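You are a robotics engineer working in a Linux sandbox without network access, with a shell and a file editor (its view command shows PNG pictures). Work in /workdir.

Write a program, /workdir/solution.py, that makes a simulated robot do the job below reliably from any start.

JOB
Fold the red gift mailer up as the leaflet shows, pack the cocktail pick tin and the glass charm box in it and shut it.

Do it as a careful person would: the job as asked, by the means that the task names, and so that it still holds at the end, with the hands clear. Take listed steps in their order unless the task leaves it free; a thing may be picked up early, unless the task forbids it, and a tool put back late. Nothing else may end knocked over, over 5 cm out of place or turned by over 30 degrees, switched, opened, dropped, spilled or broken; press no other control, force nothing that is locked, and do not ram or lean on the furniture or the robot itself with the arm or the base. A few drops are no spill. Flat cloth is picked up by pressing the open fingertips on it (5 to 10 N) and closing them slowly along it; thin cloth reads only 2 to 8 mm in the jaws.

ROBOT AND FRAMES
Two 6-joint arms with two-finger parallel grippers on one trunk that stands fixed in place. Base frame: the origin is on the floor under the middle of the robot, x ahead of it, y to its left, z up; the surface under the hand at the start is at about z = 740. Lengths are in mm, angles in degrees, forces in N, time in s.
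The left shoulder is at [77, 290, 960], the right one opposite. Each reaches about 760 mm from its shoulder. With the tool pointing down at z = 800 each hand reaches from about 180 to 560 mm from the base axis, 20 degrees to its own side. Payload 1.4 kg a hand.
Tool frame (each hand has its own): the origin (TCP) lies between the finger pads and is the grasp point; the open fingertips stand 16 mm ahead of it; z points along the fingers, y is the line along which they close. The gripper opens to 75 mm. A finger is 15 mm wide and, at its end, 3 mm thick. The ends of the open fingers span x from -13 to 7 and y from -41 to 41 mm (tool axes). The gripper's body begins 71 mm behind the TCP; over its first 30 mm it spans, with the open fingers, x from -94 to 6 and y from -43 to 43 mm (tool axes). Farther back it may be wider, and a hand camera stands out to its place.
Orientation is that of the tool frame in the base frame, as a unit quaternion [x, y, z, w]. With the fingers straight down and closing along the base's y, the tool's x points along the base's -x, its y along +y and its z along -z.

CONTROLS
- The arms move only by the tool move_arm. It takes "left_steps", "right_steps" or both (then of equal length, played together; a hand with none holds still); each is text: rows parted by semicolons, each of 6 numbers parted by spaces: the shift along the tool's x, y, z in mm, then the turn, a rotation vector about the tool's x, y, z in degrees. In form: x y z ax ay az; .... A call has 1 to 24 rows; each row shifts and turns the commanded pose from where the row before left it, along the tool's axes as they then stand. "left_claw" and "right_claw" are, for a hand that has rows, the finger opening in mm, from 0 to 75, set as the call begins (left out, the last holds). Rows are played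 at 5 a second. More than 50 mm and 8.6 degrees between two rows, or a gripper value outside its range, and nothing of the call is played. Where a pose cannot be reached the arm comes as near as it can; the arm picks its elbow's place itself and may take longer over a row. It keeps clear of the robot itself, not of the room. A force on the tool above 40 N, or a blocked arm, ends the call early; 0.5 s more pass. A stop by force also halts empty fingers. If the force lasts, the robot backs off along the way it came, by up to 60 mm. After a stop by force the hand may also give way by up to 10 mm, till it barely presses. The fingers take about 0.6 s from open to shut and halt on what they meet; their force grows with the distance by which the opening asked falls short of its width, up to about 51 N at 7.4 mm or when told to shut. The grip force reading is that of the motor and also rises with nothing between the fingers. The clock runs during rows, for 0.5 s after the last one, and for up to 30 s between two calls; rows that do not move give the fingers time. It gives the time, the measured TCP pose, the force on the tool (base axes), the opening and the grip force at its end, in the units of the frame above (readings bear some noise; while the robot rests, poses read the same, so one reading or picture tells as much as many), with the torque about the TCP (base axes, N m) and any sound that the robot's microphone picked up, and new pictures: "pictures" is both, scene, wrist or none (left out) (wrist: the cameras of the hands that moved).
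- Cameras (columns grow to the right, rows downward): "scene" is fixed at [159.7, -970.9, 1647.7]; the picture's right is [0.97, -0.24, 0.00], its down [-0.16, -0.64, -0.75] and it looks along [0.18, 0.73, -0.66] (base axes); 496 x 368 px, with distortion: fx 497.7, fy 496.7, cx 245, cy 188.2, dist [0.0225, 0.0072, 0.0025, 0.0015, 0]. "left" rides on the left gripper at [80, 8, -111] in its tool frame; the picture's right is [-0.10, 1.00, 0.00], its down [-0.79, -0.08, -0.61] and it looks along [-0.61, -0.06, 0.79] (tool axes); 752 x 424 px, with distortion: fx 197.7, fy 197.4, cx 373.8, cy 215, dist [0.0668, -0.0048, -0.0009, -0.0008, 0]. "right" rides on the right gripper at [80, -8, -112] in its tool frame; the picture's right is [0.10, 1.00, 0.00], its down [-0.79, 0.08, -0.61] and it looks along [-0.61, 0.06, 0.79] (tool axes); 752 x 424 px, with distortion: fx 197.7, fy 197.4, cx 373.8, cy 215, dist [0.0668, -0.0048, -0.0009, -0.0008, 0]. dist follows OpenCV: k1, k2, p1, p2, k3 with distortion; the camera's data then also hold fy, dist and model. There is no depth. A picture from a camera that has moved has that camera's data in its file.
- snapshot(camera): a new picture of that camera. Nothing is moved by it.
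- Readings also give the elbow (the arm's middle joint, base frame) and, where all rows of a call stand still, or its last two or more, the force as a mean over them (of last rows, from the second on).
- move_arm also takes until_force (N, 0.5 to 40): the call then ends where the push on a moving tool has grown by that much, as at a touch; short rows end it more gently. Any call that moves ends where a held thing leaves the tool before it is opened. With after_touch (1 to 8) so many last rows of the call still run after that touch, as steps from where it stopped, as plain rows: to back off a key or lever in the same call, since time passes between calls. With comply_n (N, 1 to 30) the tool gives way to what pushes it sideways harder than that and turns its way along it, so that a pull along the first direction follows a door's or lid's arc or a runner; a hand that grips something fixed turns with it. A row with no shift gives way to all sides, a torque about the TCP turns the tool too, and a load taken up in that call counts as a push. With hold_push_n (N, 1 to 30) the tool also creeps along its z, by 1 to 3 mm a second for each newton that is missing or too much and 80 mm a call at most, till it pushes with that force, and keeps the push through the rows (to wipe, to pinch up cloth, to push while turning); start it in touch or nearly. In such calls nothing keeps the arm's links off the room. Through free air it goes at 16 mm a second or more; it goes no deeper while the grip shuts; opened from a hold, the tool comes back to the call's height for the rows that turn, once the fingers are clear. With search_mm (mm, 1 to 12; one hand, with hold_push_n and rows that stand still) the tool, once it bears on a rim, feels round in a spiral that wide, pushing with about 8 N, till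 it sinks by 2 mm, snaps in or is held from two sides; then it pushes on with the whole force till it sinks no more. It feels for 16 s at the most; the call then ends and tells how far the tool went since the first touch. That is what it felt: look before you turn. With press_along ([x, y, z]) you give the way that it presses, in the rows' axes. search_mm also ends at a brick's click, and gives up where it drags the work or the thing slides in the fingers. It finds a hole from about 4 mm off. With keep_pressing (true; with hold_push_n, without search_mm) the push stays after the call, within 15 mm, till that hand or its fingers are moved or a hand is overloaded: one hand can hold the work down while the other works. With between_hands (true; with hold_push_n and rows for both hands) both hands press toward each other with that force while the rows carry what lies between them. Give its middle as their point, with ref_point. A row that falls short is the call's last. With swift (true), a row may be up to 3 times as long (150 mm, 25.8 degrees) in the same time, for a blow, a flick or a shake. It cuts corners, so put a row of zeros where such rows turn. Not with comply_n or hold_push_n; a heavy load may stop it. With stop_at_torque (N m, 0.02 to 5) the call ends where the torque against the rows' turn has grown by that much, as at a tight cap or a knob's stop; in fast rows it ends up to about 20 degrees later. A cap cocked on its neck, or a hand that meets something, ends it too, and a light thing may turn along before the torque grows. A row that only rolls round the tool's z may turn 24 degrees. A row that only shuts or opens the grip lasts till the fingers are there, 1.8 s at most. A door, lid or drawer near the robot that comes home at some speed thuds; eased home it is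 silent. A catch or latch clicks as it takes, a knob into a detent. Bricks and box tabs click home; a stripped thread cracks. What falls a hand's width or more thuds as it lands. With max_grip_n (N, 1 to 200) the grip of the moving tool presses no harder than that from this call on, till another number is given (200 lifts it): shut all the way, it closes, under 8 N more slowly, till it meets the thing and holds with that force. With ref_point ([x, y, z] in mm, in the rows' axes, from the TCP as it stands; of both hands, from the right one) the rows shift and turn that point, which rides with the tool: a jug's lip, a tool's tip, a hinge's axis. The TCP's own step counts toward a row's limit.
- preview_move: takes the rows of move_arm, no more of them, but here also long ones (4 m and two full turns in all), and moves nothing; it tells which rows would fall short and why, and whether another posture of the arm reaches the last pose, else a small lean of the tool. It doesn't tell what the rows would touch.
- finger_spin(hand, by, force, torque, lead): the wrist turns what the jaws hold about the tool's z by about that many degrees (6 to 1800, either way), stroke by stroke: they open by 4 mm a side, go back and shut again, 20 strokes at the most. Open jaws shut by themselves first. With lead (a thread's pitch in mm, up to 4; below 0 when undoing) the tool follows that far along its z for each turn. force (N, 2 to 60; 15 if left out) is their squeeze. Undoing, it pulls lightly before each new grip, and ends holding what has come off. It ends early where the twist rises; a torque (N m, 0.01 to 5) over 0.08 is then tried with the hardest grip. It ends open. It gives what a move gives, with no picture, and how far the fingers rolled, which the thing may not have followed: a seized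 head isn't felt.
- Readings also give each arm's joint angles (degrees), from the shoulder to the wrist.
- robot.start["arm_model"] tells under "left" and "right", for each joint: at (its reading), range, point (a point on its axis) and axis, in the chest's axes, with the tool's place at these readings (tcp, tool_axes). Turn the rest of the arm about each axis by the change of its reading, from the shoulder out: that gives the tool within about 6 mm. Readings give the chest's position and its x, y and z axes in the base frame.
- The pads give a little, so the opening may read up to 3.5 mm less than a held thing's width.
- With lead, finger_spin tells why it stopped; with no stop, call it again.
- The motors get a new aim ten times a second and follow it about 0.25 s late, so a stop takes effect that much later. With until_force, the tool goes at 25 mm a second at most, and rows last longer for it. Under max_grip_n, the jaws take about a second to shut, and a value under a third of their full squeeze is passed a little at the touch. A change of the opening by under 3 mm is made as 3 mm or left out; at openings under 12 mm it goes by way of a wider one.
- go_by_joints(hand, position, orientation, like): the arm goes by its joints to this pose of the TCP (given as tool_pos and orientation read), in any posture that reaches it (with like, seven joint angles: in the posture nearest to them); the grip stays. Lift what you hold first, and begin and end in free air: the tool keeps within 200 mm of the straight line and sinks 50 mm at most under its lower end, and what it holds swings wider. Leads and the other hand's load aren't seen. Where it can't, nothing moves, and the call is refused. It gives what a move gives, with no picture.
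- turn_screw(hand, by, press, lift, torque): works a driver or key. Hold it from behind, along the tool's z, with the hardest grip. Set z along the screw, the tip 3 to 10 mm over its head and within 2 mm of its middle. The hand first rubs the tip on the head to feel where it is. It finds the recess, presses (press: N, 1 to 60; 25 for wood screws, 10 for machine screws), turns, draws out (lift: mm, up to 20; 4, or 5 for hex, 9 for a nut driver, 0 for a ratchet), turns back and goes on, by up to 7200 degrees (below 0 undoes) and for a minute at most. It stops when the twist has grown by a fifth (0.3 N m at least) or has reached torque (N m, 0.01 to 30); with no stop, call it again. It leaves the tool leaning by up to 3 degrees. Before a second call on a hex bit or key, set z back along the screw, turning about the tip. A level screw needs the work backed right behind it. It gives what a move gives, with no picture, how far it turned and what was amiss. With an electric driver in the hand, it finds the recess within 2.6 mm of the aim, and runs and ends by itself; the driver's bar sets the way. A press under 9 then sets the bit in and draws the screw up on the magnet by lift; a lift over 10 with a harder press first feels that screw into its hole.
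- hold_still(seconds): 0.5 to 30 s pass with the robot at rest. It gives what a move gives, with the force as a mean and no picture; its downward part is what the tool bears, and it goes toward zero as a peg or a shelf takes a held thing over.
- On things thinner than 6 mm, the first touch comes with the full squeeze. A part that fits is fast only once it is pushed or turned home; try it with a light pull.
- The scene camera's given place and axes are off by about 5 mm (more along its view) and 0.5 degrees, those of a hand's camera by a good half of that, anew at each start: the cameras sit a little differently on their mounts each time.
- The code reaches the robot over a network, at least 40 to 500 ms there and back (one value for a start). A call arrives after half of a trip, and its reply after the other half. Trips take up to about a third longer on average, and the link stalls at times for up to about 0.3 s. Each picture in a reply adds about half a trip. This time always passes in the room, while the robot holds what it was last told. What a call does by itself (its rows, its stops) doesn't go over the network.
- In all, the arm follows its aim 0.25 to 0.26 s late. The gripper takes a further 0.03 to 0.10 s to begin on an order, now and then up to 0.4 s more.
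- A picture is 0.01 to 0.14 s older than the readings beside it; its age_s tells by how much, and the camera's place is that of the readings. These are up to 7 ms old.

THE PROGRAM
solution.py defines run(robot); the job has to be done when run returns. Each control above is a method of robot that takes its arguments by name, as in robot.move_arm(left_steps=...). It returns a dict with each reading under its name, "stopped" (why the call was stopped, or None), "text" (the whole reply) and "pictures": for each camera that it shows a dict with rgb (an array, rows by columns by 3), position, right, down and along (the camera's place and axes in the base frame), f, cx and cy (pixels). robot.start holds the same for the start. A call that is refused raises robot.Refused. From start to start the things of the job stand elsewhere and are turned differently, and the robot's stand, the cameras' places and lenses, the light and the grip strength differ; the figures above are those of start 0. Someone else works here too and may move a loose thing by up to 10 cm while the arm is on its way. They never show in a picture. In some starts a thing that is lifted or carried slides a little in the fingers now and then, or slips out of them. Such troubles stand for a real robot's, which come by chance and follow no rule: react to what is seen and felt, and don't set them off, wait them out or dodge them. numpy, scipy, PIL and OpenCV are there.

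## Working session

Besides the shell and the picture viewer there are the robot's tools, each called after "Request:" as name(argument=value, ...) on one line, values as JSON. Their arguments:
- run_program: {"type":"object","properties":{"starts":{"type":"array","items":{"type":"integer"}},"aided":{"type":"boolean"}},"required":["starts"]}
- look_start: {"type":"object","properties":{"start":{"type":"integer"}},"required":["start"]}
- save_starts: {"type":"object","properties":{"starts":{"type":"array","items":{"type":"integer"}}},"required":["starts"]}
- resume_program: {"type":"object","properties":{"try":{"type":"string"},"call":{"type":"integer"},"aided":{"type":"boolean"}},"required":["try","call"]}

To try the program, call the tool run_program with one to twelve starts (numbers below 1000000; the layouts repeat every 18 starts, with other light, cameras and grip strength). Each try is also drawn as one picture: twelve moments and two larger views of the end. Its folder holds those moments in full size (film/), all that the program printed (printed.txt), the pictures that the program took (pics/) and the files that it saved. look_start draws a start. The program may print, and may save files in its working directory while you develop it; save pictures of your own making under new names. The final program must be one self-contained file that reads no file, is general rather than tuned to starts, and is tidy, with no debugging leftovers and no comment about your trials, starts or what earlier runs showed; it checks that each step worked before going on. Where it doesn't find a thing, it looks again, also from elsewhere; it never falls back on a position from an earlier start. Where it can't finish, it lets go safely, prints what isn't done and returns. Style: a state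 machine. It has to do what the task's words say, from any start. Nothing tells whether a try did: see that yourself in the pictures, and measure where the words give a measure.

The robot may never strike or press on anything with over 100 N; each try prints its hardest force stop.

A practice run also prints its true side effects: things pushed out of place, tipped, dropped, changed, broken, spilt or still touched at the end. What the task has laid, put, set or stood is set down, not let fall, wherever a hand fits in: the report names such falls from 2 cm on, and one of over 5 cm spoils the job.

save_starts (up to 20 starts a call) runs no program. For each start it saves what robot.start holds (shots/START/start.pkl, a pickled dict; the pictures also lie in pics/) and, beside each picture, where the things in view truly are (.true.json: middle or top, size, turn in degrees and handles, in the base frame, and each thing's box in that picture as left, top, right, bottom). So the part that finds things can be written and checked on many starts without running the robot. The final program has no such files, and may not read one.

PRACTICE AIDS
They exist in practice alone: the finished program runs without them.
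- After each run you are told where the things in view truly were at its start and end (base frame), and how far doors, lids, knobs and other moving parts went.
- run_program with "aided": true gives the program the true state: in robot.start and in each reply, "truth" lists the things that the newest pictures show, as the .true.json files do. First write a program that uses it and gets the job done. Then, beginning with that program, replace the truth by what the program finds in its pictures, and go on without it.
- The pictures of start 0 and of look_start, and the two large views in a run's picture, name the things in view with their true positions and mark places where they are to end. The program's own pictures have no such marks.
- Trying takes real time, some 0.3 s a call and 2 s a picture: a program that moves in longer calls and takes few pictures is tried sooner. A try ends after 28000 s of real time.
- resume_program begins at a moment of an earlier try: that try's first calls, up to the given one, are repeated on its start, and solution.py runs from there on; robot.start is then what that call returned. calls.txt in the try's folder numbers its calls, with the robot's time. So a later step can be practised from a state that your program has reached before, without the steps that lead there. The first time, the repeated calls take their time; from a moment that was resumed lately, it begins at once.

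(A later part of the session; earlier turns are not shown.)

```bash
cd /workdir && sed -n 1,340p src/e_hands.py
```

```text
# ----------------------------------------------------------- the hand work

LID_HINGE = vec(0, 57, 64.25)


def front_point(u, angle, height):
    """A point of the front wall, which stands at angle."""
    cos, sin = cos_sin(angle)
    return vec(u, -56.5 - height * cos, THICK / 2 + height * sin)


def ear_point(side, end, wall, angle, radius, height, behind):
    """A point just behind an ear of the front (end -1) or back (end 1) wall, and the way that it folds."""
    (wall_cos, wall_sin), (cos, sin) = cos_sin(wall), cos_sin(angle)
    up, inside = vec(0, end * wall_cos, wall_sin), vec(0, -end * wall_sin, wall_cos)
    radial, onward = side * U * cos + inside * sin, inside * cos - side * U * sin
    return vec(side * 90, end * 56.5, THICK / 2) + height * up + radius * radial - behind * onward, onward


def lid_point(lid, along, u=0.0, above=0.0):
    cos, sin = cos_sin(lid)
    return LID_HINGE + vec(u, above * cos - along * sin, above * sin + along * cos)


def flap_point(lid, flap, along, u=0.0, above=0.0):
    return lid_point(lid, 109.5) + lid_point(lid + flap, along, u, above) - LID_HINGE


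class Hands(Rig):
    """The folds, one method each. They begin and end with the hands in free air."""

    def stand_by(self, shift=0.0):
        """Takes both hands out to the sides and takes pictures from there."""
        x, y = np.clip(self.mailer.place[0] - 30, 290, 370), 0.6 * self.mailer.place[1]
        self.go({side: self.fixed(x + shift / 2, y - side * (245 + shift), 150 + abs(shift),
                                  tool(90 * side, 35 - max(0, shift) / 3, 180 + side * 20)) for side in SIDES},
                claws=both(75), rest=2, grip=200, pictures="both")
        for side, arm in self.arms.items():
            if norm(self.tip(side) - self.aimed(side).at) > 12:
                arm.trim, arm.command = np.zeros(6), arm.pose
                arm.restart()

    def withdraw(self):
        """Lets go of the card and draws both hands out of the mailer."""
        self.relax(*SIDES)
        self.go({side: Step(self.tip(side), self.axes(side)) for side in SIDES}, exact=False)
        self.put_load_back()
        self.play(both([np.zeros(6)] * 3), {side: min(75, arm.opening + 20) for side, arm in self.arms.items()}, 200)
        ways = {}
        for side in SIDES:
            axes = self.axes(side)
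            u, v, z = self.tip(side) - 40 * axes[:, 2]
            ways[side] = [Step((u, v, z), axes), Step((u, v, max(z, 95)), axes),
                          Step((side * max(side * u, 200), v, max(z, 120)), axes)]
        self.go(ways, stride=20, exact=False)

    def pin(self, side, u, v, axes, force):
        """Holds the card down on the table with the fingertips; returns the waypoint that does so."""
        self.settle({side: Step((u, v, 14), axes)}, within=2)
        self.go({side: Step((u, v, 4), axes, -3 * Z)}, stride=6)
        self.go({side: Step(self.tip(side), axes, -force * Z)})
        return Step(self.tip(side), axes, -force * Z)

    def pinch(self, sides, what, grip):
        """Shuts the fingers on a sheet of card."""
        self.claw(sides, 0, grip, rows=6)
        if not all(1 < self.arms[side].opening < 8 for side in sides):
            raise Trouble(f"the fingers missed {what}")

    def swing(self, side, centre, radius, angles, axes, push, start=V, squeeze=0.0, most=9.0, finger=0.0, give=0.5):
        """Carries a fingertip round a crease, pushing the harder the more it lags. Returns the last push."""
        stretch = 0.0
        for angle in angles:
            cos, sin = cos_sin(angle)
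            radial, onward = start * cos + Z * sin, Z * cos - start * sin
            self.go({side: Step(centre + (radius + stretch) * radial, axes, push * onward - squeeze * radial, finger)},
                    stride=12)
            reached = self.tip(side, finger) - centre
            push = np.clip(push - 0.7 * (onward @ self.stiffness(side) @ onward) * (reached @ onward), -2, most)
            stretch = np.clip(give * (reached @ radial - radius), -12, 12)
        return push

    def slide(self, sides, goal, down):
        """Takes the mailer to goal with the hands that are on it; a single hand has to turn with it."""
        spots, axes = {side: self.tip(side) for side in sides}, {side: self.axes(side) for side in sides}
        start, way = self.mailer.place, goal - self.mailer.place
        count = int(max(norm(way[:2]) / 25, abs(way[2]) / 7)) + 1
        for index in range(1, count + 6):
            self.mailer.place = start + way * min(1, index / count)
            if len(sides) > 1:
                axes = {side: self.axes(side) for side in sides}
            lag = {side: (spots[side] - self.tip(side)) * (1, 1, 0) for side in sides}
            if index > count and max(map(norm, lag.values())) < 4:
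                break
            self.track({side: Step(spots[side], axes[side], down * (0.4 * lag[side] / max(4, norm(lag[side])) - Z))
                        for side in sides}, gain=0.8, level=True, stride=12)
        self.relax(*sides)

    def drag_spot(self, side, goal):
        """Where and how a hand presses on the blank. Tilting it toward the robot keeps the press from fading."""
        def in_base(spot, place):
            return vec(*place[:2], TABLE) + rotation(place[2] * Z) @ spot

        spots = [vec(side * 140, -35, 0), vec(side * 140, 10, 0), vec(side * 140, 40, 0), vec(side * 118, 85, 0)]
        spots = spots[:1 if self.mailer.angle["back"] > 12 else 4]
        places = self.mailer.place, goal
        spot = min(spots, key=lambda spot: max(abs(in_base(spot, place)[0] - 370) for place in places))
        for tilt in (14, 7, 0) if self.mailer.angle["back"] < 50 else (5,):
            axes = blade(180, tilt, 22 - tilt / 2, -side * 90)
            if min(self.arms[side].margin(in_base(spot + 28 * Z, place), axes) for place in places) > 12:
                break
        return spot, self.mailer.frame()[1].T @ axes

    def drag(self, goal):
        """Slides the blank by pressing on its flat side panels."""
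        spots, axes = {}, {}
        for side in SIDES:
            spots[side], axes[side] = self.drag_spot(side, goal)
        self.go({side: [Step(spots[side] + (side * 45, -10, 70), axes[side]), Step(spots[side] + 28 * Z, axes[side])]
                 for side in SIDES}, claws=both(0))
        self.go({side: Step(spots[side] + 5 * Z, axes[side], -2 * Z) for side in SIDES}, stride=8)
        self.go({side: Step(self.tip(side), axes[side], -9 * Z) for side in SIDES})
        self.slide(SIDES, goal, 9)
        self.go({side: [Step(self.tip(side) + rise, self.axes(side)) for rise in (0, 25 * Z, (side * 60, -10, 90))]
                 for side in SIDES})

    def tow(self, goal):
        """Slides the mailer by its front wall."""
        side = LEFT if self.mailer.place[1] > 0 else RIGHT
        self.pinch_front_wall(side, 30)
        self.slide([side], goal, 4)
        self.release_front_wall(side)

    def tour(self, side):
        """Sights the flat blank with one hand's camera from postures like those of the work."""
        for at, axes in (((side * 60, 125, 100), tool(90, 10, 270 + side * 20)),
                         ((side * 20, 145, 70), tool(90 + side * 80, 25, 270 + side * 80)),
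                         ((side * 10, 105, 80), tool(90 - side * 40, 15, 270 - side * 30)),
                         ((side * 60, 85, 60), tool(90, 30, 270))):
            self.go({side: Step(at, axes)}, rest=1, pictures="wrist")
            self.sight(side)
        self.go({side: Step((side * 230, 40, 140), tool(inward(side), 20, 270 + side * 20))})

    def flick_up_lid(self):
        """Catches the left wing's far edge on a finger pad, flicks it up, then lifts the lid from below."""
        holder, pusher, toward = blade(90, 0, 35, 0), blade(289, 10, 20, 199), heading(289)
        finger, edge = finger_toward(pusher, -toward, 60), vec(-100, 213, 0)

        def at_edge(gap, height, force=NO_FORCE):
            return Step(edge - gap * toward + height * Z, pusher, force, finger)

        self.go({RIGHT: [Step((80, 15, 90), holder), Step((-10, 15, 35), holder)],
                 LEFT: [Step((-170, 150, 110), pusher), at_edge(13, 40)]}, claws={RIGHT: 50, LEFT: 60})
        self.pin(RIGHT, -10, 15, holder, 26)
        if self.mailer.angle["back"] + self.mailer.angle["lid"] / 2 < 6:
            self.settle({LEFT: at_edge(13, 8.5)})
            self.go({LEFT: at_edge(13, 3.5, -6 * Z)}, stride=3, rest=1)
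            level = self.tip(LEFT, finger)[2]
            self.go({LEFT: [at_edge(10, level, -3 * Z), at_edge(3, level, 2 * toward - 3 * Z)]
                     + [at_edge(0, level, force * toward - 3 * Z) for force in np.arange(2, 6.1, 0.7)]}, stride=1.5)
            self.go({LEFT: at_edge(0, level, 6 * toward - Z)})
            centre = edge + toward * ((self.tip(LEFT, finger) - edge) @ toward) + vec(0, -156.5, level)
            arc = []
            for angle in range(5, 56, 5):
                cos, sin = cos_sin(angle)
                squeeze, push = np.interp(angle, (35, 60), (6, 3)), np.interp(angle, (0, 25), (1.5, 3))
                arc.append(Step(centre + 156.5 * vec(0, cos, sin), pusher,
                                push * vec(0, -sin, cos) + squeeze * vec(toward[0], -cos, -sin), finger))
            self.go({LEFT: arc}, stride=14)
            self.go({LEFT: [Step(at, pusher, finger=finger)
                            for at in (self.tip(LEFT, finger) + (0, 20, 10), (-150, 205, 125), (-112, 232, 45))]})
        self.go({LEFT: Step((-106, 228, 9), pusher, finger=finger)}, stride=20)
        centre = vec(-104, 56.5, -10)
        self.swing(LEFT, centre, 156, (8, 14, 20, 26, 32, 40, 48, 56, 64, 72, 80), pusher, 1.5,
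                   squeeze=1.5, finger=finger)
        self.go({LEFT: [Step(centre + 152 * vec(0, *cos_sin(angle)), pusher, finger=finger)
                        for angle in (70, 56, 42, 28)]}, stride=12)
        self.go({LEFT: [Step(at, pusher, finger=finger) for at in ((-125, 210, 110), (-200, 150, 125))]})
        self.lift([RIGHT], 30)
        self.go({RIGHT: Step((140, 0, 100), holder)})

    def crease_back_wall(self, depth):
        """Bends the back wall far past upright, to depth, so that it springs back to about upright."""
        holder, pusher, wall = blade(0, 0, 35, 180), tool(180, 45, -20), self.mailer.angle["back"]
        centre = vec(94, 62, -18)
        behind = centre + vec(2, 0, 0) + 156 * vec(0, *cos_sin(wall + 3))
        self.go({LEFT: Step((-198, 10, 35), holder),
                 RIGHT: [Step(at, pusher) for at in ((200, 60, 100), behind + (80, 10, 5), behind + (0, 14, -6))]},
                claws={LEFT: 50, RIGHT: 0})
        self.pin(LEFT, -198, 10, holder, 20)
        push = 0.5
        for angle in np.arange(90, wall + 9, -13)[::-1]:
            push = self.swing(RIGHT, centre, 154, [angle], pusher, push, squeeze=np.interp(angle, (50, 80), (2, 0)))
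        push = self.swing(RIGHT, vec(94, 60, 0), 136, (102, 114, 125), pusher, push)
        for u, radius in ((80, 120), (65, 100), (55, 80)):
            push = self.swing(RIGHT, vec(u, 60, 2), radius, [125], pusher, 1.15 * push, squeeze=1)
        self.swing(RIGHT, vec(55, 58, 4), 76, (132, 139, depth), pusher, push, most=3)
        cos, sin = cos_sin(depth - 2)
        self.go({RIGHT: Step(vec(55, 58, 4) + 76 * vec(0, cos, sin), pusher, 6 * vec(0, -sin, cos))}, stride=5)
        self.wait(25)
        self.go({RIGHT: [Step(at, pusher) for at in ((55, 14, 66), (70, 45, 85), (80, 85, 85), (190, 85, 130))]},
                stride=20)
        self.lift([LEFT], 60)

    def rock_back(self):
        """Pushes the standing lid back until the front of the blank rises from the table."""
        rocker, pincher = blade(90, 33, 15, 180), blade(90, 30, 15, 0)
        near = min(40, self.mailer.point("lid", 0, 220)[1] - 22)
        self.go({LEFT: [Step((-120, -30, 140), rocker), Step((-40, near, 165), rocker)],
                 RIGHT: [Step((130, -100, 120), pincher), Step((42, -125, 135), pincher)]},
                claws={LEFT: 0, RIGHT: 60})
        self.go({LEFT: [Step((-40, v, z), rocker) for v, z in ((62, 163), (100, 146), (122, 130), (143, 104))]},
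                stride=7, rest=1, pictures="both")

    def raise_front_wall(self):
        """Pinches the raised front wall and stands it up while the blank sinks back onto the table."""
        rocker, pincher = self.axes(LEFT), self.axes(RIGHT)
        grasp = self.mailer.point("front", 42, -92.5) + 20 * tool(90, 30, 0)[:, 2]
        self.go({RIGHT: Step(grasp - 55 * tool(90, 30, 0)[:, 2], pincher)})
        self.settle({RIGHT: Step(grasp, pincher)}, stride=12)
        self.claw([RIGHT], 26)
        self.go({LEFT: [Step(at, rocker) for at in ((-45, 100, 150), (-70, 45, 170), (-170, -10, 160))]}, stride=12)
        self.mailer.angle["base"] = 0
        self.claw([RIGHT], 0, grip=30, rows=6)
        for tilt, height, force in ((20, 14, 3), (8, 4, 6), (-3, 0, 9), (15, 0, 5), (32, 0, 2)):
            self.go({RIGHT: Step(front_point(42, 90 - tilt, 19) + (height - 1) * Z, blade(90, tilt, 15, 0),
                                 -force * Z)}, stride=5, twist=4)
        self.claw([RIGHT], 44)
        self.go({RIGHT: [Step(at, self.axes(RIGHT)) for at in ((55, -105, 75), (150, -90, 120))]}, stride=15)

    def crease_front_wall(self):
        """Bends the front wall far past upright, so that it springs back to about upright."""
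        holder, pusher, wall = blade(90, 4, 28, 180), blade(90, 28, 27, 0), min(self.mailer.angle["front"], 85)
        finger, centre = finger_toward(pusher, -V, 44), vec(36, -56.5, 2)

        def around(angle, radius=50, force=NO_FORCE):
            return Step(centre + radius * vec(0, *cos_sin(180 - angle)), pusher, force, finger)

        outside = around(wall - 20)
        self.go({LEFT: [Step((-110, 10, 110), holder), Step((-30, 28, 40), holder)],
                 RIGHT: Step(outside.at - 60 * pusher[:, 2], pusher, finger=finger)}, claws={LEFT: 0, RIGHT: 44})
        self.go({RIGHT: outside}, stride=10)
        pin, push = self.pin(LEFT, -30, 32, holder, 22), 2.0
        for angle in (60, 80, 100, 115, 128, 138):
            if angle > wall:
                self.go({LEFT: Step(pin.at, holder, pin.force - 0.3 * push * cos_sin(angle)[1] * V)})
                push = self.swing(RIGHT, centre, 50, [angle], pusher, push, -V, 1.5, 8, finger)
        self.go({RIGHT: around(140, force=vec(0, 5.4, -7.2))}, stride=5)
        self.wait(24)
        self.go({RIGHT: [around(angle, 52) for angle in (125, 100, 75, 62)]}, stride=10)
        self.go({RIGHT: [Step(at, pusher, finger=finger) for at in ((66, -115, 100), (160, -100, 125))]})
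        self.lift([LEFT], 25)
        self.go({LEFT: [Step(at, holder) for at in ((-70, 10, 100), (-160, -10, 120))]})

    def fold_back_ear(self, side):
        """Pushes a back ear in from behind with the shut fingers, while the other hand pins the base."""
        holder, poker = blade(90, 11, 30, outward(-side)), tool(inward(side), 45, 270)

        def ear(angle, radius=44, height=14, behind=6, wall=80):
            return ear_point(side, 1, wall, angle, radius, height, behind)

        def paddle(angle):
            return blade(90, np.interp(angle, (30, 110), (16, 21)), np.interp(angle, (30, 110), (42, 28)),
                         outward(side))

        self.go({-side: [Step((-side * 150, -4, 110), holder), Step((-side * 55, 1, 60), holder)],
                 side: [Step((side * 205, 75, 70), poker), Step(ear(-20, 52, 16)[0], poker)]}, claws=both(0))
        self.pin(-side, -side * 40, 6, holder, 22)
        self.settle({side: Step(ear(-14)[0], poker)}, within=2)
        self.go({side: [Step(at, poker, 1.5 * onward) for at, onward in map(ear, (10, 30, 48, 64))]}, stride=8)
        self.go({side: [Step((side * u, v, z), axes) for u, v, z, axes in (
            (150, 42, 18, poker), (185, 40, 25, poker), (185, 40, 25, paddle(0)), (155, 52, 16, paddle(0)),
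            (137, 51, 16, paddle(0)))]}, stride=20)
        for angle in (40, 65, 90, 115, 135, 148):
            at, onward = ear(angle, 40, 16, wall=80 if angle < 100 else 74)
            self.go({side: Step(at, paddle(angle), 1.5 * onward)}, stride=8)
        self.wait(6)
        self.go({side: [Step(ear(angle, 42, 18)[0], paddle(angle)) for angle in (125, 100, 75)]
                 + [Step((side * 150, 10, 60), paddle(75)), Step((side * 200, -10, 110), paddle(75))]}, stride=12)
        self.lift([-side], 90)

    def fold_front_ear(self, side):
        """Pinches a front ear from above and turns it in, while the other hand pins the far side panel."""
        holder, wall = blade(90, 5, 25, outward(-side)), self.mailer.angle["front"]

        def grasp(angle, height=36, turn=None):
            axes = rotation((90 - wall) * U) @ tool(0, 0, -90 - side * (90 - (angle if turn is None else turn)))
            return Step(ear_point(side, -1, wall, angle, 33, height, 0)[0], axes)

        start = max(5, self.mailer.angle["front ear", side])
        aside = Step((side * 165, -30, 105), grasp(110).axes)
        self.go({-side: [Step((-side * 200, -5, 100), holder), Step((-side * 175, -5, 40), holder)],
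                 side: [aside, grasp(start, 78, max(30, start))]}, claws={-side: 40, side: 36})
        self.pin(-side, -side * 160, -5, holder, 18)
        self.settle({side: grasp(start, 64, max(30, start))}, within=2)
        self.go({side: grasp(start, turn=max(30, start))}, stride=8)
        self.go({side: grasp(max(30, start))}, claws={side: 0}, stride=4, rest=3, grip=15)
        self.go({side: [grasp(angle) for angle in range(40, 151, 10) if angle > start]}, stride=8)
        self.wait(4)
        if self.arms[side].opening < 1:
            raise Trouble("the fingers missed the ear")
        self.go({side: [grasp(angle) for angle in np.linspace(150, 88, 7)]}, stride=8)
        self.claw([side], 24)
        self.go({side: [grasp(88, 78), aside]}, stride=12)
        self.lift([-side], 90)

    def pinch_front_wall(self, side, u=57):
        """Takes the front wall between the fingers; returns where."""
        wall = self.mailer.angle["front"]
        axes = blade(90, 90 - wall, 24, outward(side))
        self.go({side: [Step((side * 150, -55, 125), axes), Step(front_point(side * (u + 22), wall, 100), axes)]},
                claws={side: 36})
        self.settle({side: Step(front_point(side * (u + 12), wall, 72), axes)}, within=2)
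        self.go({side: Step(front_point(side * u, wall, 36), axes)}, stride=9)
        self.pinch([side], "the front wall", 30)
        return self.tip(side)

    def hold_by_front_wall(self, side, grasp):
        """Stands the pinched front wall upright and presses the mailer down by it."""
        axes = blade(90, 0, 24, outward(side))
        self.go({side: Step((grasp[0], -56.5, grasp[2]), axes, -3 * Z)}, stride=6)
        self.go({side: Step((grasp[0], -56.5, self.tip(side)[2]), axes, -16 * Z)})

    def release_front_wall(self, side):
        at, axes = self.tip(side), self.axes(side)
        self.go({side: Step(at, axes)})
        self.claw([side], 24)
        self.go({side: [Step(at + (side * 15, 0, 45), axes), Step((side * 150, -55, 125), axes)]}, stride=15)

    def push_back_wall(self, side, angles):
        """Sweeps a fingertip round the back wall's crease, at the height of a wing."""
        axes = tool(inward(side), 45, 270 + 70 * side)

        def around(u, angle):
            return Step(vec(side * u, 60, 0) + 136 * vec(0, *cos_sin(angle)), axes)

        self.go({side: [Step((side * 215, 0, 125), axes), around(195, angles[0]), around(102, angles[0])]},
                claws={side: 0})
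        self.go({side: [around(102, angle) for angle in angles[1:]]}, stride=10)
        self.go({side: [around(195, angles[-1]), Step((side * 225, 0, 130), axes)]}, stride=20)
```

```bash
cd /workdir && sed -n 340,670p src/e_hands.py
```

```text
        self.go({side: [around(195, angles[-1]), Step((side * 225, 0, 130), axes)]}, stride=20)

    def outer_wall_step(self, side, angle, opening, radius=None, push=1.2):
        """The back of the inner finger against the underside of a side panel that stands at angle."""
        cos, sin = cos_sin(angle)
        axes = blade(inward(side), np.interp(angle, (30, 90), (45, 30)), np.interp(angle, (30, 80), (10, 24)), 270)
        radial, onward = vec(side * cos, 0, sin), vec(-side * sin, 0, cos)
        at = vec(side * 93.3, np.interp(angle, (0, 50), (-22, 0)), THICK / 2) - 3 * onward
        return Step(at + (radius or np.interp(angle, (15, 90), (114, 104))) * radial, axes, push * onward,
                    finger_toward(axes, -side * U, opening))

    def reach_under_side(self, side):
        """Raises the mailer's front by its wall and puts a fingertip under a side panel."""
        grasp, axes = self.pinch_front_wall(-side), blade(inward(side), 45, 10, 270)
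        self.go({side: [Step((side * 215, -20, 110), blade(inward(side), 30, 10, 270)),
                        Step((side * 245, -25, 30), axes)]}, claws={side: 0})
        self.go({-side: Step(grasp + (0, 9, 38), blade(90, -4, 24, outward(-side)))}, stride=8)
        self.settle({side: Step((side * 240, -25, 10), axes)}, within=2)
        self.go({side: Step((side * 210, -25, 8), axes)}, stride=8)
        self.go({-side: Step((grasp[0], -56.5, grasp[2]), blade(90, 0, 24, outward(-side)), -3 * Z),
                 side: Step((side * 207, -22, 16), axes)}, stride=6)
        self.hold_by_front_wall(-side, grasp)

    def crease_outer_wall(self, side):
        """Bends a side panel up so far that it springs back to a slope with room for a finger below."""
        self.go({side: [self.outer_wall_step(side, angle, 0) for angle in (15, 30, 45, 60)]}, stride=12)
        self.go({side: [self.outer_wall_step(side, angle, 0, radius, 0)
                        for angle, radius in ((45, 110), (30, 112), (17, 116), (17, 160))]
                 + [Step((side * 255, -25, 110), self.outer_wall_step(side, 30, 0).axes)]}, stride=15)
        self.release_front_wall(-side)

    def roll_inner_wall(self, side):
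        """Stands the outer wall up and rolls the inner one over the ears, down into the box."""
        slope = self.mailer.angle["outer", side]
        under = max(9, slope - 10)
        self.go({side: [Step((side * 255, -25, 110), self.outer_wall_step(side, 30, 0).axes),
                        self.outer_wall_step(side, under, 0, 160, 0)]}, claws={side: 0})
        self.go({side: self.outer_wall_step(side, under, 0, 110, 0)}, stride=12)
        for angle, opening in ((30, 0), (50, 20), (70, 44), (90, 66)):
            if angle > slope:
                self.go({side: self.outer_wall_step(side, angle, opening)}, claws={side: opening}, stride=12)
        for angle, radius, tilt, opening in ((110, 39, 30, 66), (130, 38, 28, 66), (150, 40, 25, 66),
                                             (170, 44, 22, 68), (190, 48, 19, 66), (205, 51, 15, 58),
                                             (220, 52, 10, 49), (235, 52, 5, 39), (248, 51, 0, 30)):
            cos, sin = cos_sin(angle)
            axes, onward = blade(inward(side), tilt, 24, 270), vec(-side * sin, 0, cos)
            at = vec(side * (np.interp(angle, (90, 200), (92, 87.5)) + radius * cos), 0, 66 + radius * sin) - 3 * onward
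            self.track({side: Step(at, axes, 2 * (onward if angle < 180 else cos * Z),
                                   finger_toward(axes, -side * U, opening))},
                       claws={side: opening}, stride=6, rest=1)
        self.relax(side)

    def roll_curled_wall(self, side):
        """Rolls a side wall that has sprung open again: one finger stands it up, the other presses its curl down."""
        def outer_finger(at, tilt, opening, force=NO_FORCE):
            axes = blade(inward(side), tilt, 24, 270)
            return Step(at, axes, force, finger_toward(axes, side * U, opening))

        def behind(angle, out=0.0, push=0.0):
            cos, sin = cos_sin(angle)
            onward = vec(-side * sin, 0, cos)
            return outer_finger(vec(side * (93.3 + out), 0, THICK / 2) + 50 * vec(side * cos, 0, sin) - 2 * onward,
                                np.interp(angle, (20, 50, 70, 90), (52, 50, 36, 24)), 70, push * onward)

        under = max(16, self.mailer.angle["outer", side] - 12)
        self.go({side: [Step((side * 255, -15, 120), behind(under).axes), behind(under, 70)]}, claws={side: 70})
        self.go({side: [behind(under)] + [behind(angle, 0, 1.5) for angle in range(30, 91, 15) if angle > under]},
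                stride=8)
        for height, tilt, opening in ((46, 16, 54), (36, 10, 47), (27, 5, 39), (22, 0, 30)):
            self.track({side: outer_finger((side * 97, 0, height), tilt, opening, -Z)},
                       claws={side: opening}, stride=5, rest=1)
        self.relax(side)

    def seat_inner_wall(self, side):
        """Pinches a rolled wall. Rocking the hand slides the inner wall up over the base, then down into the slots."""
        def pinch(tilt, down=0.0, u=89, height=23):
            return Step((side * u, 0, height), blade(inward(side), tilt, 24, 270), -down * Z)

        arm, clicks = self.arms[side], self.clicks
        self.go({side: pinch(3, u=85, height=21)}, claws={side: 20}, stride=3, rest=3, grip=200)
        self.go({side: pinch(5, -1)}, claws={side: 0}, stride=3, rest=3)
        for tilt in (9, 14):
            if arm.opening > 16:
                self.go({side: pinch(tilt, -3)}, twist=3, rest=2)
        for tilt, down in ((0, 0), (-6, 10), (-8, 16)):
            if self.clicks < clicks + 2 and arm.opening < 18:
                self.go({side: pinch(tilt, down)}, twist=3, rest=3)
        self.go({side: Step(self.tip(side), self.axes(side))})
        self.claw([side], 34 if arm.opening < 14 else 60)
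        self.go({side: [Step(at, pinch(0).axes) for at in ((side * 90, -20, 80), (side * 170, -30, 115))]}, stride=12)

    def press_rim(self, side):
        """Presses a rolled side wall down until its tabs click into the base."""
        axes, clicks = blade(90, 12, 5, outward(side)), self.clicks
        self.go({side: Step((side * 95, -8, 98), axes)}, claws={side: 0})
        self.settle({side: Step((side * 87, -8, 76), axes)})
        self.go({side: Step((side * 87, -8, 66), axes, -3 * Z)}, stride=5)
        for force in (8, 14, 22):
            if self.clicks > clicks + 1 or self.tip(side)[2] < 60:
                break
            self.go({side: Step(self.tip(side), axes, -force * Z)}, rest=2)
        self.lift([side], 40)
        self.go({side: Step((side * 190, -20, 125), axes)})

    def grasp_of(self, item):
        """The nearer hand, and its lean and heading that suit the arm best for taking an item across its width."""
        side, tip = LEFT if item.place[1] > 0 else RIGHT, vec(*item.place[:2], TABLE)

        def comfort(option):
            margins = [self.arms[side].margin(tip + height * Z, blade(0, 0, *option)) for height in (5, 75)]
            return min(*margins, 25) - abs(option[0]) / 2 + 5 * heading(option[1]) @ heading(-side * 110)

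        return side, *max(itertools.product((0, 15, -15, 28, -28), item.place[2] + vec(0, 180)), key=comfort)

    def pick(self, item):
        """Takes an item after close looks at it. Returns the hand, its lean and its height over the item's foot."""
        def over(height):
            return self.fixed(*item.place[:2], height, blade(0, 0, lean, camera))

        def stays_put(height, within):
            believed = item.place.copy()
            self.go({side: over(height)}, claws={side: 75}, rest=2, grip=200, pictures="wrist")
            if not find_item(item, [self.views()[side]], 130):
                raise Trouble(f"the {item.name} is not where it was")
            DEV.item(self, item)  #D
            return norm((item.place - believed)[:2]) < within

        for _ in range(5):
            side, lean, camera = self.grasp_of(item)
            if stays_put(85, 20):
                camera += (item.place[2] - camera + 90) % 180 - 90
                if stays_put(40, 14):
                    break
                self.lift([side], 40)
        else:
            raise Trouble(f"the {item.name} does not stay in one place")
        camera += (item.place[2] - camera + 90) % 180 - 90
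        self.settle({side: over(32)})
        self.go({side: over(6)}, stride=8)
        if self.tip(side)[2] > 12:
            raise Trouble(f"a finger came down on the {item.name}")
        self.settle({side: over(6)})
        self.claw([side], 0, grip=12, rows=7)
        if not self.holds(side, item):
            raise Trouble(f"the fingers missed the {item.name}")
        height = self.tip(side)[2]
        self.load = side, item, (*item.place[:2], height, blade(0, 0, lean, camera))
        return side, lean, height

    def holds(self, side, item):
        return abs(self.arms[side].opening - item.size[1] + 1) < 5

    def carry(self, side, item, way, **options):
        self.go({side: way}, retries=0, **options)
        if not self.holds(side, item):
            raise Trouble(f"the {item.name} slipped out of the fingers")

    def set_down(self, side, item, at, axes):
        """Lowers a held item until it rests and opens the fingers."""
        self.settle({side: Step(at + 12 * Z, axes)}, stride=15, retries=0)
        self.carry(side, item, Step(at, axes, -2 * Z), stride=4, rest=2)
        self.go({side: Step(self.tip(side), axes)})
        self.claw([side], min(75, item.size[1] + 10))
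        self.load = None

    def put_load_back(self):
        """Sets an item that is still in the fingers down where it was taken from."""
        if self.load and self.holds(*self.load[:2]):
            side, item, origin = self.load
            spot, now = self.fixed(*origin), self.tip(side)
            height = 100 if abs(now[0]) < 200 else now[2] + 12
            self.carry(side, item, [Step((*now[:2], height), self.axes(side)), Step((*spot.at[:2], height), spot.axes)],
                       stride=20)
            self.set_down(side, item, spot.at, spot.axes)
        self.load = None

    def park(self, item):
        """Moves an item out of the way, close over the table."""
        side, lean, height = self.pick(item)
        outline, y = np.vstack(self.mailer.outlines(Z)), -side * 350
        while np.linalg.norm(outline[:, :2] - (400, y), axis=1).min() < 75:
            y -= side * 20
        spot = self.fixed(400, y, height, blade(0, 0, lean, -side * 90))
        self.carry(side, item, [Step(self.tip(side) + 14 * Z, self.axes(side)), Step(spot.at + 14 * Z, spot.axes)],
                   stride=20)
        item.place = vec(400, y, 90)
        self.set_down(side, item, spot.at, spot.axes)
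        self.lift([side], 80)

    def stow(self, item, v, floor):
        """Lays an item in the box; the hand tilts a little to keep clear of the lid."""
        side, lean, height = self.pick(item)
        axes = blade(90, 12, lean, outward(side))
        self.carry(side, item, [Step(self.tip(side) + 22 * Z, self.axes(side)), Step((side * 210, -10, 34), axes)],
                   stride=25)
        self.carry(side, item, [Step(at, axes) for at in ((side * 185, -10, 98), (0, v - 16, 98), (0, v - 8, 60))],
                   stride=25)
        self.set_down(side, item, vec(0, v, floor + height + item.size[1] / 10), axes)
        self.go({side: [Step((0, v - 16, 100), axes), Step((side * 170, -20, 125), axes)]}, stride=20)

    def crack_flap(self):
        """Pinches the upright tuck flap and works its crease."""
        lid = self.mailer.angle["back"] + self.mailer.angle["lid"] - 90

        def grasp(flap, along=26, force=NO_FORCE):
            return Step(flap_point(lid, flap, along, along + 14), blade(90, lid + flap, 45, 0), force)

        aside = Step((180, 20, 210), grasp(5).axes)
        self.go({RIGHT: [aside, Step(grasp(0, 75).at, aside.axes)]}, claws={RIGHT: 44})
        self.settle({RIGHT: grasp(0)}, within=2, stride=15)
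        self.pinch([RIGHT], "the flap", 25)
        self.go({RIGHT: [grasp(flap, force=vec(0, 1.2 * (flap > 15), -5)) for flap in np.linspace(10, 52, 5)]
                 + [grasp(flap, force=-5 * Z) for flap in np.linspace(42, 2, 4)] + [grasp(2)]}, stride=8)
        self.claw([RIGHT], 44)
        self.go({RIGHT: [Step(grasp(7, 70).at, grasp(2).axes), aside]}, stride=20)

    def tuck_wings(self):
        """Folds both wings in, lowers the lid by them till they enter the box, and pushes it on by the flap."""
        start = self.mailer.angle["back"] + self.mailer.angle["lid"] - 90

        def grasp(side, wing, lid, back=0.0, out=0.0, force=NO_FORCE):
            turn = rotation(lid * U) @ rotation(-side * wing * Z)
            axes = turn @ blade(0, 0, 36 - lid / 8, outward(side))
            at = lid_point(lid, 70, side * 82.3) + 38 * side * turn[:, 0] - back * axes[:, 2]
            return Step(at + out * vec(side, 0, 1 / 3), axes, force)

        bent = {side: self.mailer.angle["wing", side] for side in SIDES}
        self.go({side: [Step((side * 230, -10, 180), grasp(side, bent[side], start).axes),
                        grasp(side, bent[side], start, 50)] for side in SIDES}, claws=both(36))
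        self.go({side: grasp(side, bent[side], start) for side in SIDES}, stride=10)
        self.pinch(SIDES, "a wing", 25)
        self.go({side: [grasp(side, wing, start, force=-3 * Z) for wing in np.linspace(bent[side], 89, 10)[1:]]
                 + [grasp(side, 89, lid, force=-5 * Z) for lid in np.linspace(start, 44, 10)[1:]]
                 for side in SIDES}, stride=8)
        pusher, top = self.on_flap(44).axes, self.on_flap(44, -11).at
        self.go({RIGHT: grasp(RIGHT, 89, 44)})
        self.claw([RIGHT], 20)
        self.go({RIGHT: [grasp(RIGHT, 89, 44, 28), grasp(RIGHT, 89, 44, 28, 30),
                         Step((150, -20, 110), blade(90, 55, 10, -20)), Step((140, -30, 190), blade(90, 20, 20, 0)),
                         Step(top + (50, 0, 40), pusher)]}, stride=25)
        self.go({RIGHT: [Step(top + 25 * Z, pusher), Step(top + 2 * Z, pusher)]}, claws={RIGHT: 0}, stride=12)
        self.go({LEFT: grasp(LEFT, 89, 44)})
        self.claw([LEFT], 20)
        self.go({LEFT: [grasp(LEFT, 89, 44, 26), grasp(LEFT, 89, 44, 26, 30),
                        Step((-150, -15, 110), blade(90, 55, 10, 200)), Step((-190, 20, 135), blade(90, -8, 30, 180))]},
                stride=25)
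        self.lower_lid(46)

    def on_flap(self, lid, spring=0.0, force=NO_FORCE):
        """The shut fingers on the tuck flap; the steeper it hangs, the nearer to its crease."""
        flap = self.mailer.angle["flap"]
        along = np.interp(flap, (20, 45), (24, -10))
        at = flap_point(lid, flap + spring, along, 12, 3) if along > 0 else lid_point(lid, 109.5 + along, 12, 3)
        return Step(at, blade(90, 15, 22, 0), force)

    def lower_lid(self, start, approach=False):
        """Pushes the lid down so far that the wings hold it half shut."""
        top = self.on_flap(start)
        if approach:
            self.go({RIGHT: [Step(top.at + offset, top.axes) for offset in ((150, -20, 40), (0, 0, 40), (0, 0, 8))]},
                    claws={RIGHT: 0}, stride=20)
        self.go({RIGHT: [self.on_flap(start, 0, -1.5 * Z)]
                 + [self.on_flap(lid, 0, -1.5 * Z) for lid in np.arange(76, start, -6)[::-1]]}, stride=8)
        axes = self.axes(RIGHT)
        self.go({RIGHT: [self.on_flap(lid, -2) for lid in (66, 56, 46)]
                 + [Step((40, -105, 180), axes), Step((170, -70, 175), axes)]}, stride=12)

    def tuck_flap(self):
        """With one hand as a stop behind the box, curls the flap under and steers it in behind the front wall."""
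        lid, bent = self.mailer.angle["back"] + self.mailer.angle["lid"] - 90, self.mailer.angle["flap"]
        stop, upright = Step((5, 63, 51), blade(90, -23, 50, 180)), blade(90, -7, 48, 180)

        def backstop(force):
            return Step(stop.at, stop.axes, -force[1] * V)

        def at_edge(flap, ahead=0.0, force=NO_FORCE, tilt=None):
            now = np.interp(flap, (bent, max(80, bent + 25)), (lid, 50))
            shape = flap if tilt is None else tilt
            axes = blade(90, np.interp(shape, (35, 96), (-2, 14)), np.interp(shape, (35, 96), (42, 36)), 0)
            return Step(flap_point(now, flap, 54, -8) + (0, ahead - 8, -16), axes, force)

        def on_pad(at, tilt=27, force=NO_FORCE):
            axes = blade(90, tilt, 30, 0)
            return Step(at, axes, force, finger_toward(axes, -V, 56))

        behind = [Step((-160, 85, 125), upright), Step((-40, 82, 90), upright), Step(stop.at + 10 * V, stop.axes)]
        if bent < 42 or lid > 55:
            first = at_edge(bent, -14)
            self.go({LEFT: behind, RIGHT: [Step(first.at + (130, 0, 30), first.axes), first]}, claws=both(0), stride=20)
            self.go({LEFT: stop, RIGHT: at_edge(bent)}, stride=4, rest=1)
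            for flap, strength in ((32, 3), (46, 5), (60, 5), (76, 4), (94, 3.5)):
                if flap > bent + 5:
                    force = strength * unit(LID_HINGE - flap_point(lid, flap, 54))
                    self.track({LEFT: backstop(force), RIGHT: at_edge(flap, max(0, flap - 35) / 10, force)}, 3,
                               stride=5)
            self.relax(*SIDES)
            self.go({LEFT: stop, RIGHT: [at_edge(80), at_edge(60, tilt=70), at_edge(45, -15, tilt=70)]}, stride=10)
            self.go({RIGHT: [Step((0, -112, 150), self.axes(RIGHT)), Step((5, -95, 175), on_pad(Z).axes)]}, stride=20)
        else:
            self.go({LEFT: behind, RIGHT: on_pad((130, -95, 175))}, claws=both(0), stride=20)
            self.go({LEFT: stop}, stride=4, rest=1)
        self.go({RIGHT: [on_pad((5, -70, 172)), on_pad(flap_point(45, 48, 30, 4, 10))]}, claws={RIGHT: 58}, stride=15)
        for lid, flap, along, tilt, strength in (
                (45, 62, 30, 27, 2), (45, 80, 30, 27, 3.5), (45, 97, 30, 27, 4.5), (46, 112, 30, 27, 4.5),
                (49, 120, 30, 27, 4.5), (54, 120, 30, 27, 4.5), (59, 118, 30, 25, 4.5), (64, 113, 32, 20, 4),
                (69, 106, 33, 15, 3.5), (74, 100, 26, 8, 2.5)):
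            at = flap_point(lid, flap, along, 0, 1.5)
            force = strength * unit(LID_HINGE - at) - np.interp(lid, (54, 59, 69), (0, 2.5, 4)) * Z
            self.track({LEFT: backstop(0.8 * force), RIGHT: on_pad(at, tilt, force)}, stride=5, twist=4)
        self.relax(*SIDES)
        axes = self.axes(RIGHT)
        self.go({LEFT: stop, RIGHT: Step(self.tip(RIGHT, finger_toward(axes, V, 56)), axes, -4 * Z,
                                         finger_toward(axes, V, 74))}, claws={RIGHT: 75}, stride=6, rest=2)
        self.go({LEFT: [Step((0, 78, 80), stop.axes), Step((-170, 60, 135), upright)]}, stride=20)
        return self.push_lid_home(78)

    def push_lid_home(self, first, approach=()):
        """Lowers the lid with the rear fingertip of the open right hand. Tells whether it was felt to come home."""
        axes = blade(90, 10, 25, 0)
        rear = finger_toward(axes, V, 74)
        self.go({RIGHT: [Step(at, axes, finger=rear) for at in approach]
                 + [Step(lid_point(lid, 74, 4, 3), axes, -5 * Z, rear) for lid in np.linspace(first, 89, 3)]},
                stride=10 if approach else 6, rest=1)
        if 62 < self.tip(RIGHT, rear)[2] < 74:
            for force in (10, 18):
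                self.go({RIGHT: Step(self.tip(RIGHT), axes, -force * Z)}, rest=2)
        home = self.tip(RIGHT, rear)[2] < 69
        self.lift([RIGHT], 70)
        return home
```

```bash
cd /workdir && cat src/a_math.py src/b_card.py src/z_dev.py
```

```text
"""Folds the red gift mailer, packs the tin and the charm box in it and shuts it.

The job is a state machine (class Job). Each state looks at the mailer, tests
whether its step is done, and either does the step or hands over to the next.
Lengths are in mm, angles in degrees, forces in N. Moves are laid out in the
mailer's frame: u to the right, v toward the lid, z up from the table.
"""
import collections
import copy
import itertools
import re

import cv2
import numpy as np
from scipy.ndimage import map_coordinates
from scipy.spatial.transform import Rotation

TABLE = 740.0
LEFT, RIGHT = -1, 1
SIDES = (LEFT, RIGHT)
NAME = {LEFT: "left", RIGHT: "right"}


class Trouble(Exception):
    """A step went otherwise than planned; the hands withdraw and the state begins anew."""


class Failure(Exception):
    """The job cannot be finished."""


# ---------------------------------------------------------------- geometry

def vec(*values):
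    return np.array(values, float)


U, V, Z = np.eye(3)
NO_FORCE = np.zeros(3)


def norm(a):
    return float(np.linalg.norm(a))


def unit(a):
    return np.asarray(a, float) / norm(a)


def cos_sin(angle):
    return np.cos(np.radians(angle)), np.sin(np.radians(angle))


def heading(angle):
    return vec(*cos_sin(angle), 0)


def inward(side):
    return 90 + 90 * side


def outward(side):
    return 90 - 90 * side


def both(value):
    return dict.fromkeys(SIDES, value)


def rotation(vector):
    return cv2.Rodrigues(np.radians(np.asarray(vector, float)))[0]


def rotvec(matrix):
    return np.degrees(cv2.Rodrigues(matrix)[0].ravel())


def tool(aim, tilt, camera):
    """Fingers down, tilted toward the heading aim; the hand camera lies toward the heading camera."""
    x = heading(camera)
    return rotation(tilt * heading(aim - 90)) @ np.column_stack([x, np.cross(-Z, x), -Z])


def blade(aim, tilt, lean, camera):
    """As tool, with the hand also leaning toward its camera, which lifts its broad body clear."""
    return tool(aim, tilt, camera) @ rotation([0, -lean, 0])


def finger_toward(axes, direction, opening):
    """Offset along the tool's y of the open finger that lies toward direction."""
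    return (opening / 2 + 1) * np.sign(axes[:, 1] @ direction)


# -------------------------------------------------------------- the mailer

THICK = 2.5


def blank_panels():
    """Each panel of the flat blank: its parent, a point on its crease, the crease's axis, its outline."""
    def mirrored(half):
        return half + [(-u, v) for u, v in half[::-1] if u]

    panels = {
        "base": (None, (0, 56.5), (-1, 0), mirrored([(93.3, -56.5), (93.3, 56.5)])),
        "front": ("base", (0, -56.5), (-1, 0), mirrored(
            [(0, -109.5), (5, -110.8), (8.7, -114.5), (10, -119.5), (90, -119.5), (90, -56.5)])),
        "back": ("base", (0, 56.5), (1, 0), mirrored([(90, 56.5), (90, 119.5)])),
        "lid": ("back", (0, 119.5), (1, 0), mirrored([(82.3, 119.5), (82.3, 229)])),
        "flap": ("lid", (0, 229), (1, 0), mirrored([(77, 229), (77, 262), (74, 273), (66, 280), (55, 283)])),
    }
    ear = [(90, 59), (141, 59), (141, 101), (116, 115), (90, 117)]
    for side in SIDES:
        for name, parent, crease, outline in (
            ("front ear", "front", 90, [(u, -v) for u, v in ear[::-1]]),
            ("back ear", "back", 90, ear),
            ("outer", "base", 93.3, [(93.3, -56.5), (156.3, -56.5), (156.3, 56.5), (93.3, 56.5)]),
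            ("rim", ("outer", side), 156.3, [(156.3, -53), (163.1, -53), (163.1, 53), (156.3, 53)]),
            ("inner", ("rim", side), 163.1, [(163.1, -52.5), (223, -50), (223, 50), (163.1, 52.5)]),
            ("wing", "lid", 82.3,
             [(82.3, 119.5), (100, 125.5), (118, 141), (134.5, 166), (134.5, 201), (82.3, 219)]),
        ):
            panels[name, side] = (parent, (side * crease, 0), (0, -side),
                                  [(side * u, v) for u, v in outline][::side])
    return panels


def outline_samples(corners, step=5):
    """Points along an anticlockwise outline and their outward normals; zero normals mark the corners."""
    corners = np.array(corners, float)
    points, normals = [], []
    for a, b in zip(corners, np.roll(corners, -1, 0)):
        length, along = norm(b - a), unit(b - a)
        points.append(a)
        normals.append((0, 0))
        if length > 8:
            for t in np.linspace(3.5, length - 3.5, int(length / step)):
                points.append(a + t * along)
                normals.append((along[1], -along[0]))
    return np.pad(points, ((0, 0), (0, 1))), np.pad(np.array(normals, float), ((0, 0), (0, 1)))


PANELS = blank_panels()
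CREASES = list(PANELS)[1:]
SAMPLES = {name: outline_samples(panel[3]) for name, panel in PANELS.items()}


def hangs_on(name, crease):
    return name is not None and (name == crease or hangs_on(PANELS[name][0], crease))


CARRIED = {crease: np.concatenate([np.full(len(SAMPLES[name][0]), hangs_on(name, crease)) for name in PANELS])
           for crease in PANELS}


def panel_mask(corners):
    """A panel's area on a grid of whole millimetres that begins at (-250, -250) of the flat blank."""
    return cv2.fillPoly(np.zeros((560, 560), np.uint8), [np.int32(np.round(corners)) + 250], 1).T > 0


MASKS = {name: panel_mask(panel[3]) for name, panel in PANELS.items()}


class Mailer:
    """What is believed of the mailer: its place (x, y, turn) and the angle of each crease."""

    def __init__(self):
        self.place = vec(380, 0, -90)
        self.angle = dict.fromkeys(PANELS, 0.0)

    def frame(self):
        return vec(*self.place[:2], TABLE), rotation(self.place[2] * Z)

    def panels(self):
        """Axes and origin of each panel's middle plane in the base frame."""
        origin, axes = self.frame()
        placed = {None: (axes, origin + THICK / 2 * Z)}
        for name, (parent, point, axis, _) in PANELS.items():
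            axes, origin = placed[parent]
            fold, point = rotation(vec(*axis, 0) * self.angle[name]), vec(*point, 0)
            placed[name] = axes @ fold, origin + axes @ (point - fold @ point)
        del placed[None]
        return placed

    def outlines(self, eye):
        """The outline of the face that each panel turns to the eye."""
        return [(SAMPLES[name][0] + THICK / 2 * np.sign((eye - origin) @ axes[:, 2]) * Z) @ axes.T + origin
                for name, (axes, origin) in self.panels().items()]

    def cast(self, eye, points):
        """Sends rays through points and tells how far behind each of them the first card lies."""
        rays = points - eye
        nearest = np.full(len(rays), np.inf)
        for name, (axes, origin) in self.panels().items():
            start, along = (eye - origin) @ axes, rays @ axes
            share = -start[2] / (along[:, 2] + 1e-9)
            u, v = np.clip(start[:2] + share[:, None] * along[:, :2] + 250.5, 0, 559).astype(int).T
            nearest = np.where(MASKS[name][u, v] & (share > 0) & (share < nearest), share, nearest)
        return (nearest - 1) * np.linalg.norm(rays, axis=1)

    def point(self, name, u, v):
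        """Where a point of the flat blank now lies, in the mailer's frame."""
        (origin, frame), (axes, offset) = self.frame(), self.panels()[name]
        return frame.T @ (axes @ vec(u, v, 0) + offset - origin)


class Item:
    """A small box of one colour that is to be packed."""

    def __init__(self, name, colour, size):
        self.name, self.colour, self.size = name, colour, vec(*size)
        self.place = vec(400, 0, 0)
        self.seen = False

    def top(self):
        corners = np.array([(-1, -1, 2), (1, -1, 2), (1, 1, 2), (-1, 1, 2)]) * self.size / 2
        return corners @ rotation(self.place[2] * Z).T + vec(*self.place[:2], TABLE)

    def outlines(self, eye):
        top = self.top()
        foot = top - self.size[2] * Z
        return [top] + [np.array([top[i - 1], top[i], foot[i], foot[i - 1]]) for i in range(4)]

import pickle, sys, os, time, traceback
np.set_printoptions(precision=1, suppress=True, linewidth=250)
TN={'front':'front wall','back':'back wall','lid':'lid','flap':'tuck flap'}
for _s in SIDES:
    for _a,_b in (('front ear','front ear'),('back ear','back ear'),('outer','outer wall'),('rim','wall top'),('inner','inner wall'),('wing','lid wing')): TN[_a,_s]=NAME[_s]+' '+_b
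SH={k:({'front':'fw','back':'bw','lid':'l','flap':'tf'}[k] if isinstance(k,str) else NAME[k[1]][0]+{'front ear':'fe','back ear':'be','outer':'ow','rim':'wt','inner':'iw','wing':'lw'}[k[0]]) for k in TN}
class DEV:
    n=0; T={}; shown={}; out=None; RESUME={}; STOP=None; OVERRIDE=False; KEEP=True; job=None
    @staticmethod
    def log(*a):
        if DEV.out is None: DEV.out=open('out.txt','w')
        print(*a,file=DEV.out,flush=True)
    @staticmethod
    def take(r):
        for t in r.get('truth',[]): DEV.T[t['name'].replace('red gift mailer ','')]=dict(t,n=DEV.n)
    @staticmethod
    def tang(fresh=True): return {k:DEV.T[n]['now'] for k,n in TN.items() if n in DEV.T and (DEV.T[n]['n']==DEV.n or not fresh)}
    @staticmethod
    def tplace():
        m=DEV.T.get('red gift mailer'); return None if m is None or m['n']!=DEV.n else vec(*m['centre'][:2],m['yaw'])
    @staticmethod
    def called(rig,control,args):
        DEV.n+=1; DEV.take(rig.reply); f=sys._getframe(2); w=[]
        while f and f.f_code.co_name!='run':
            if f.f_code.co_name not in ('go','call','settle','track','<dictcomp>'): w.append(f'{f.f_code.co_name}:{f.f_lineno}')
            f=f.f_back
        o=f"{DEV.n} {'<'.join(w[:2] if w[0].split(':')[0] in ('claw','lift','swing','pin','wait','slide','carry') else w[:1])}"; org,fr=rig.mailer.frame()
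        for s,a in rig.arms.items():
            if a.name+'_steps' in args or control!='move_arm':
                t=rig.tip(s); o+=' %s(%.0f %.0f %.0f)e(%.0f %.0f %.0f)o%.0f'%(a.name[0].upper(),*t,*(t-fr.T@(a.aim[0]-org)),a.opening)
        for k,v in DEV.tang().items():
            if abs(v-DEV.shown.get(k,0))>=2.5: o+=' %s=%.0f'%(SH[k],v); DEV.shown[k]=v
        p=DEV.tplace()
        if p is not None:
            m=DEV.T['red gift mailer']; o+=' M(%.0f %.0f y%.0f%s)'%(*(fr.T@vec(*(p-rig.mailer.place)[:2],0))[:2],p[2]-rig.mailer.place[2],' t%d'%m['tilt'] if m['tilt'] else '')
        ex=[l for l in rig.reply['text'].split('\n') if l and not l.startswith(('clock','left_','right_','chest','left joints allow','right joints allow','stops so far'))]
        DEV.log(o.replace('-0 ','0 ').replace('-0)','0)'),*(['>>',ex] if ex else []))
    @staticmethod
    def state(job):
        h=job.hands
        return dict(mailer=vars(job.mailer),items=[vars(i) for i in job.items],packed=[job.items.index(i) for i in job.packed],
            job={k:v for k,v in vars(job).items() if k not in ('mailer','angle','hands','items','packed')},
            hands={k:v for k,v in vars(h).items() if k not in ('robot','mailer','reply','arms')},arms={s:vars(a) for s,a in h.arms.items()},n=DEV.n,T=DEV.T,clock=h.reply['clock'])
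    @staticmethod
    def restore(job,d):
        job.mailer.place=d['mailer']['place']; job.angle.update(d['mailer']['angle'])
        for i,v in zip(job.items,d['items']): vars(i).update(v)
        job.packed=[job.items[i] for i in d['packed']]; vars(job).update(d['job']); job.outcomes=d['job'].get('outcomes',[{}]); vars(job.hands).update(d['hands'])
        for s,a in job.hands.arms.items(): vars(a).update(d['arms'][s])
        DEV.n=d['n']; DEV.T=d['T']
    @staticmethod
    def begin(job,state):
        DEV.job=job; DEV.t0=time.time(); DEV.take(job.hands.reply)
        if DEV.RESUME:
            d=pickle.load(open(DEV.RESUME['file'],'rb')); DEV.restore(job,d); DEV.log('resumed',DEV.RESUME,d['clock'],job.hands.reply['clock']); job.tries.clear()
            return getattr(job,DEV.RESUME.get('state') or d['state'])
        return state
    @staticmethod
    def enter(job,state):
        pickle.dump(dict(DEV.state(job),state=state.__name__),open(f'st_{DEV.n}.pkl','wb'))
        DEV.log(f'=== {DEV.n} {state.__name__} t={job.hands.reply["clock"]:.0f} real={time.time()-DEV.t0:.0f}',job.mailer.place,' '.join('%s=%.0f'%(SH[k],v) for k,v in DEV.tang(False).items() if abs(v)>2))
        if state.__name__==DEV.STOP: raise Failure('dev stop')
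    @staticmethod
    def sighted(rig,side,view,share):
        a=rig.arms[side]; ax,eye=a.camera(a.mount(rig.reply['pictures'][a.name]),a.joints,a.calibration)
        DEV.log('  sight',a.name,'%.2f'%share,view.eye-eye,rotvec(view.axes@ax.T))
    @staticmethod
    def item(rig,item):
        t=DEV.T.get(item.name)
        if t and t['n']==DEV.n: DEV.log('  item',item.name,item.place,'err',item.place[:2]-t['centre'][:2],'%.0f'%((item.place[2]-t['yaw']+90)%180-90))
    @staticmethod
    def before(job):
        if DEV.KEEP: pickle.dump(dict(DEV.state(job),reply=job.hands.reply,kind=sys._getframe(1).f_code.co_name,creases=sys._getframe(1).f_locals.get('creases')),open(f'look_{DEV.n}.pkl','wb'))
    @staticmethod
    def after(job,seen):
        p=DEV.tplace(); ta=DEV.tang(); m=job.mailer
        if p is None: DEV.log('  LOOK',seen,m.place,' '.join('%s=%.0f'%(SH[k],v) for k,v in m.angle.items() if k in SH and abs(v)>2)); return seen
        e=m.place-p; bad={k:v for k,v in ta.items() if abs(m.angle[k]-v)>4}
        DEV.log('  LOOK',seen,'est',' '.join('%s=%.0f'%(SH[k],m.angle[k]) for k in ('front','back','lid','flap') if abs(m.angle[k])>2),'err',e,' '.join('%s=%.0f/%.0f'%(SH[k],m.angle[k],v) for k,v in bad.items()),'base %.0f/%d'%(m.angle['base'],DEV.T['red gift mailer']['tilt']) if m.angle['base'] else '')
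        if DEV.OVERRIDE:
            for k,v in bad.items():
                if abs(m.angle[k]-v)>6: m.angle[k]=v
            return True
        return seen
_run=run
def run(robot):
    try: _run(robot)
    except Exception: DEV.log(traceback.format_exc()); print(traceback.format_exc())
```

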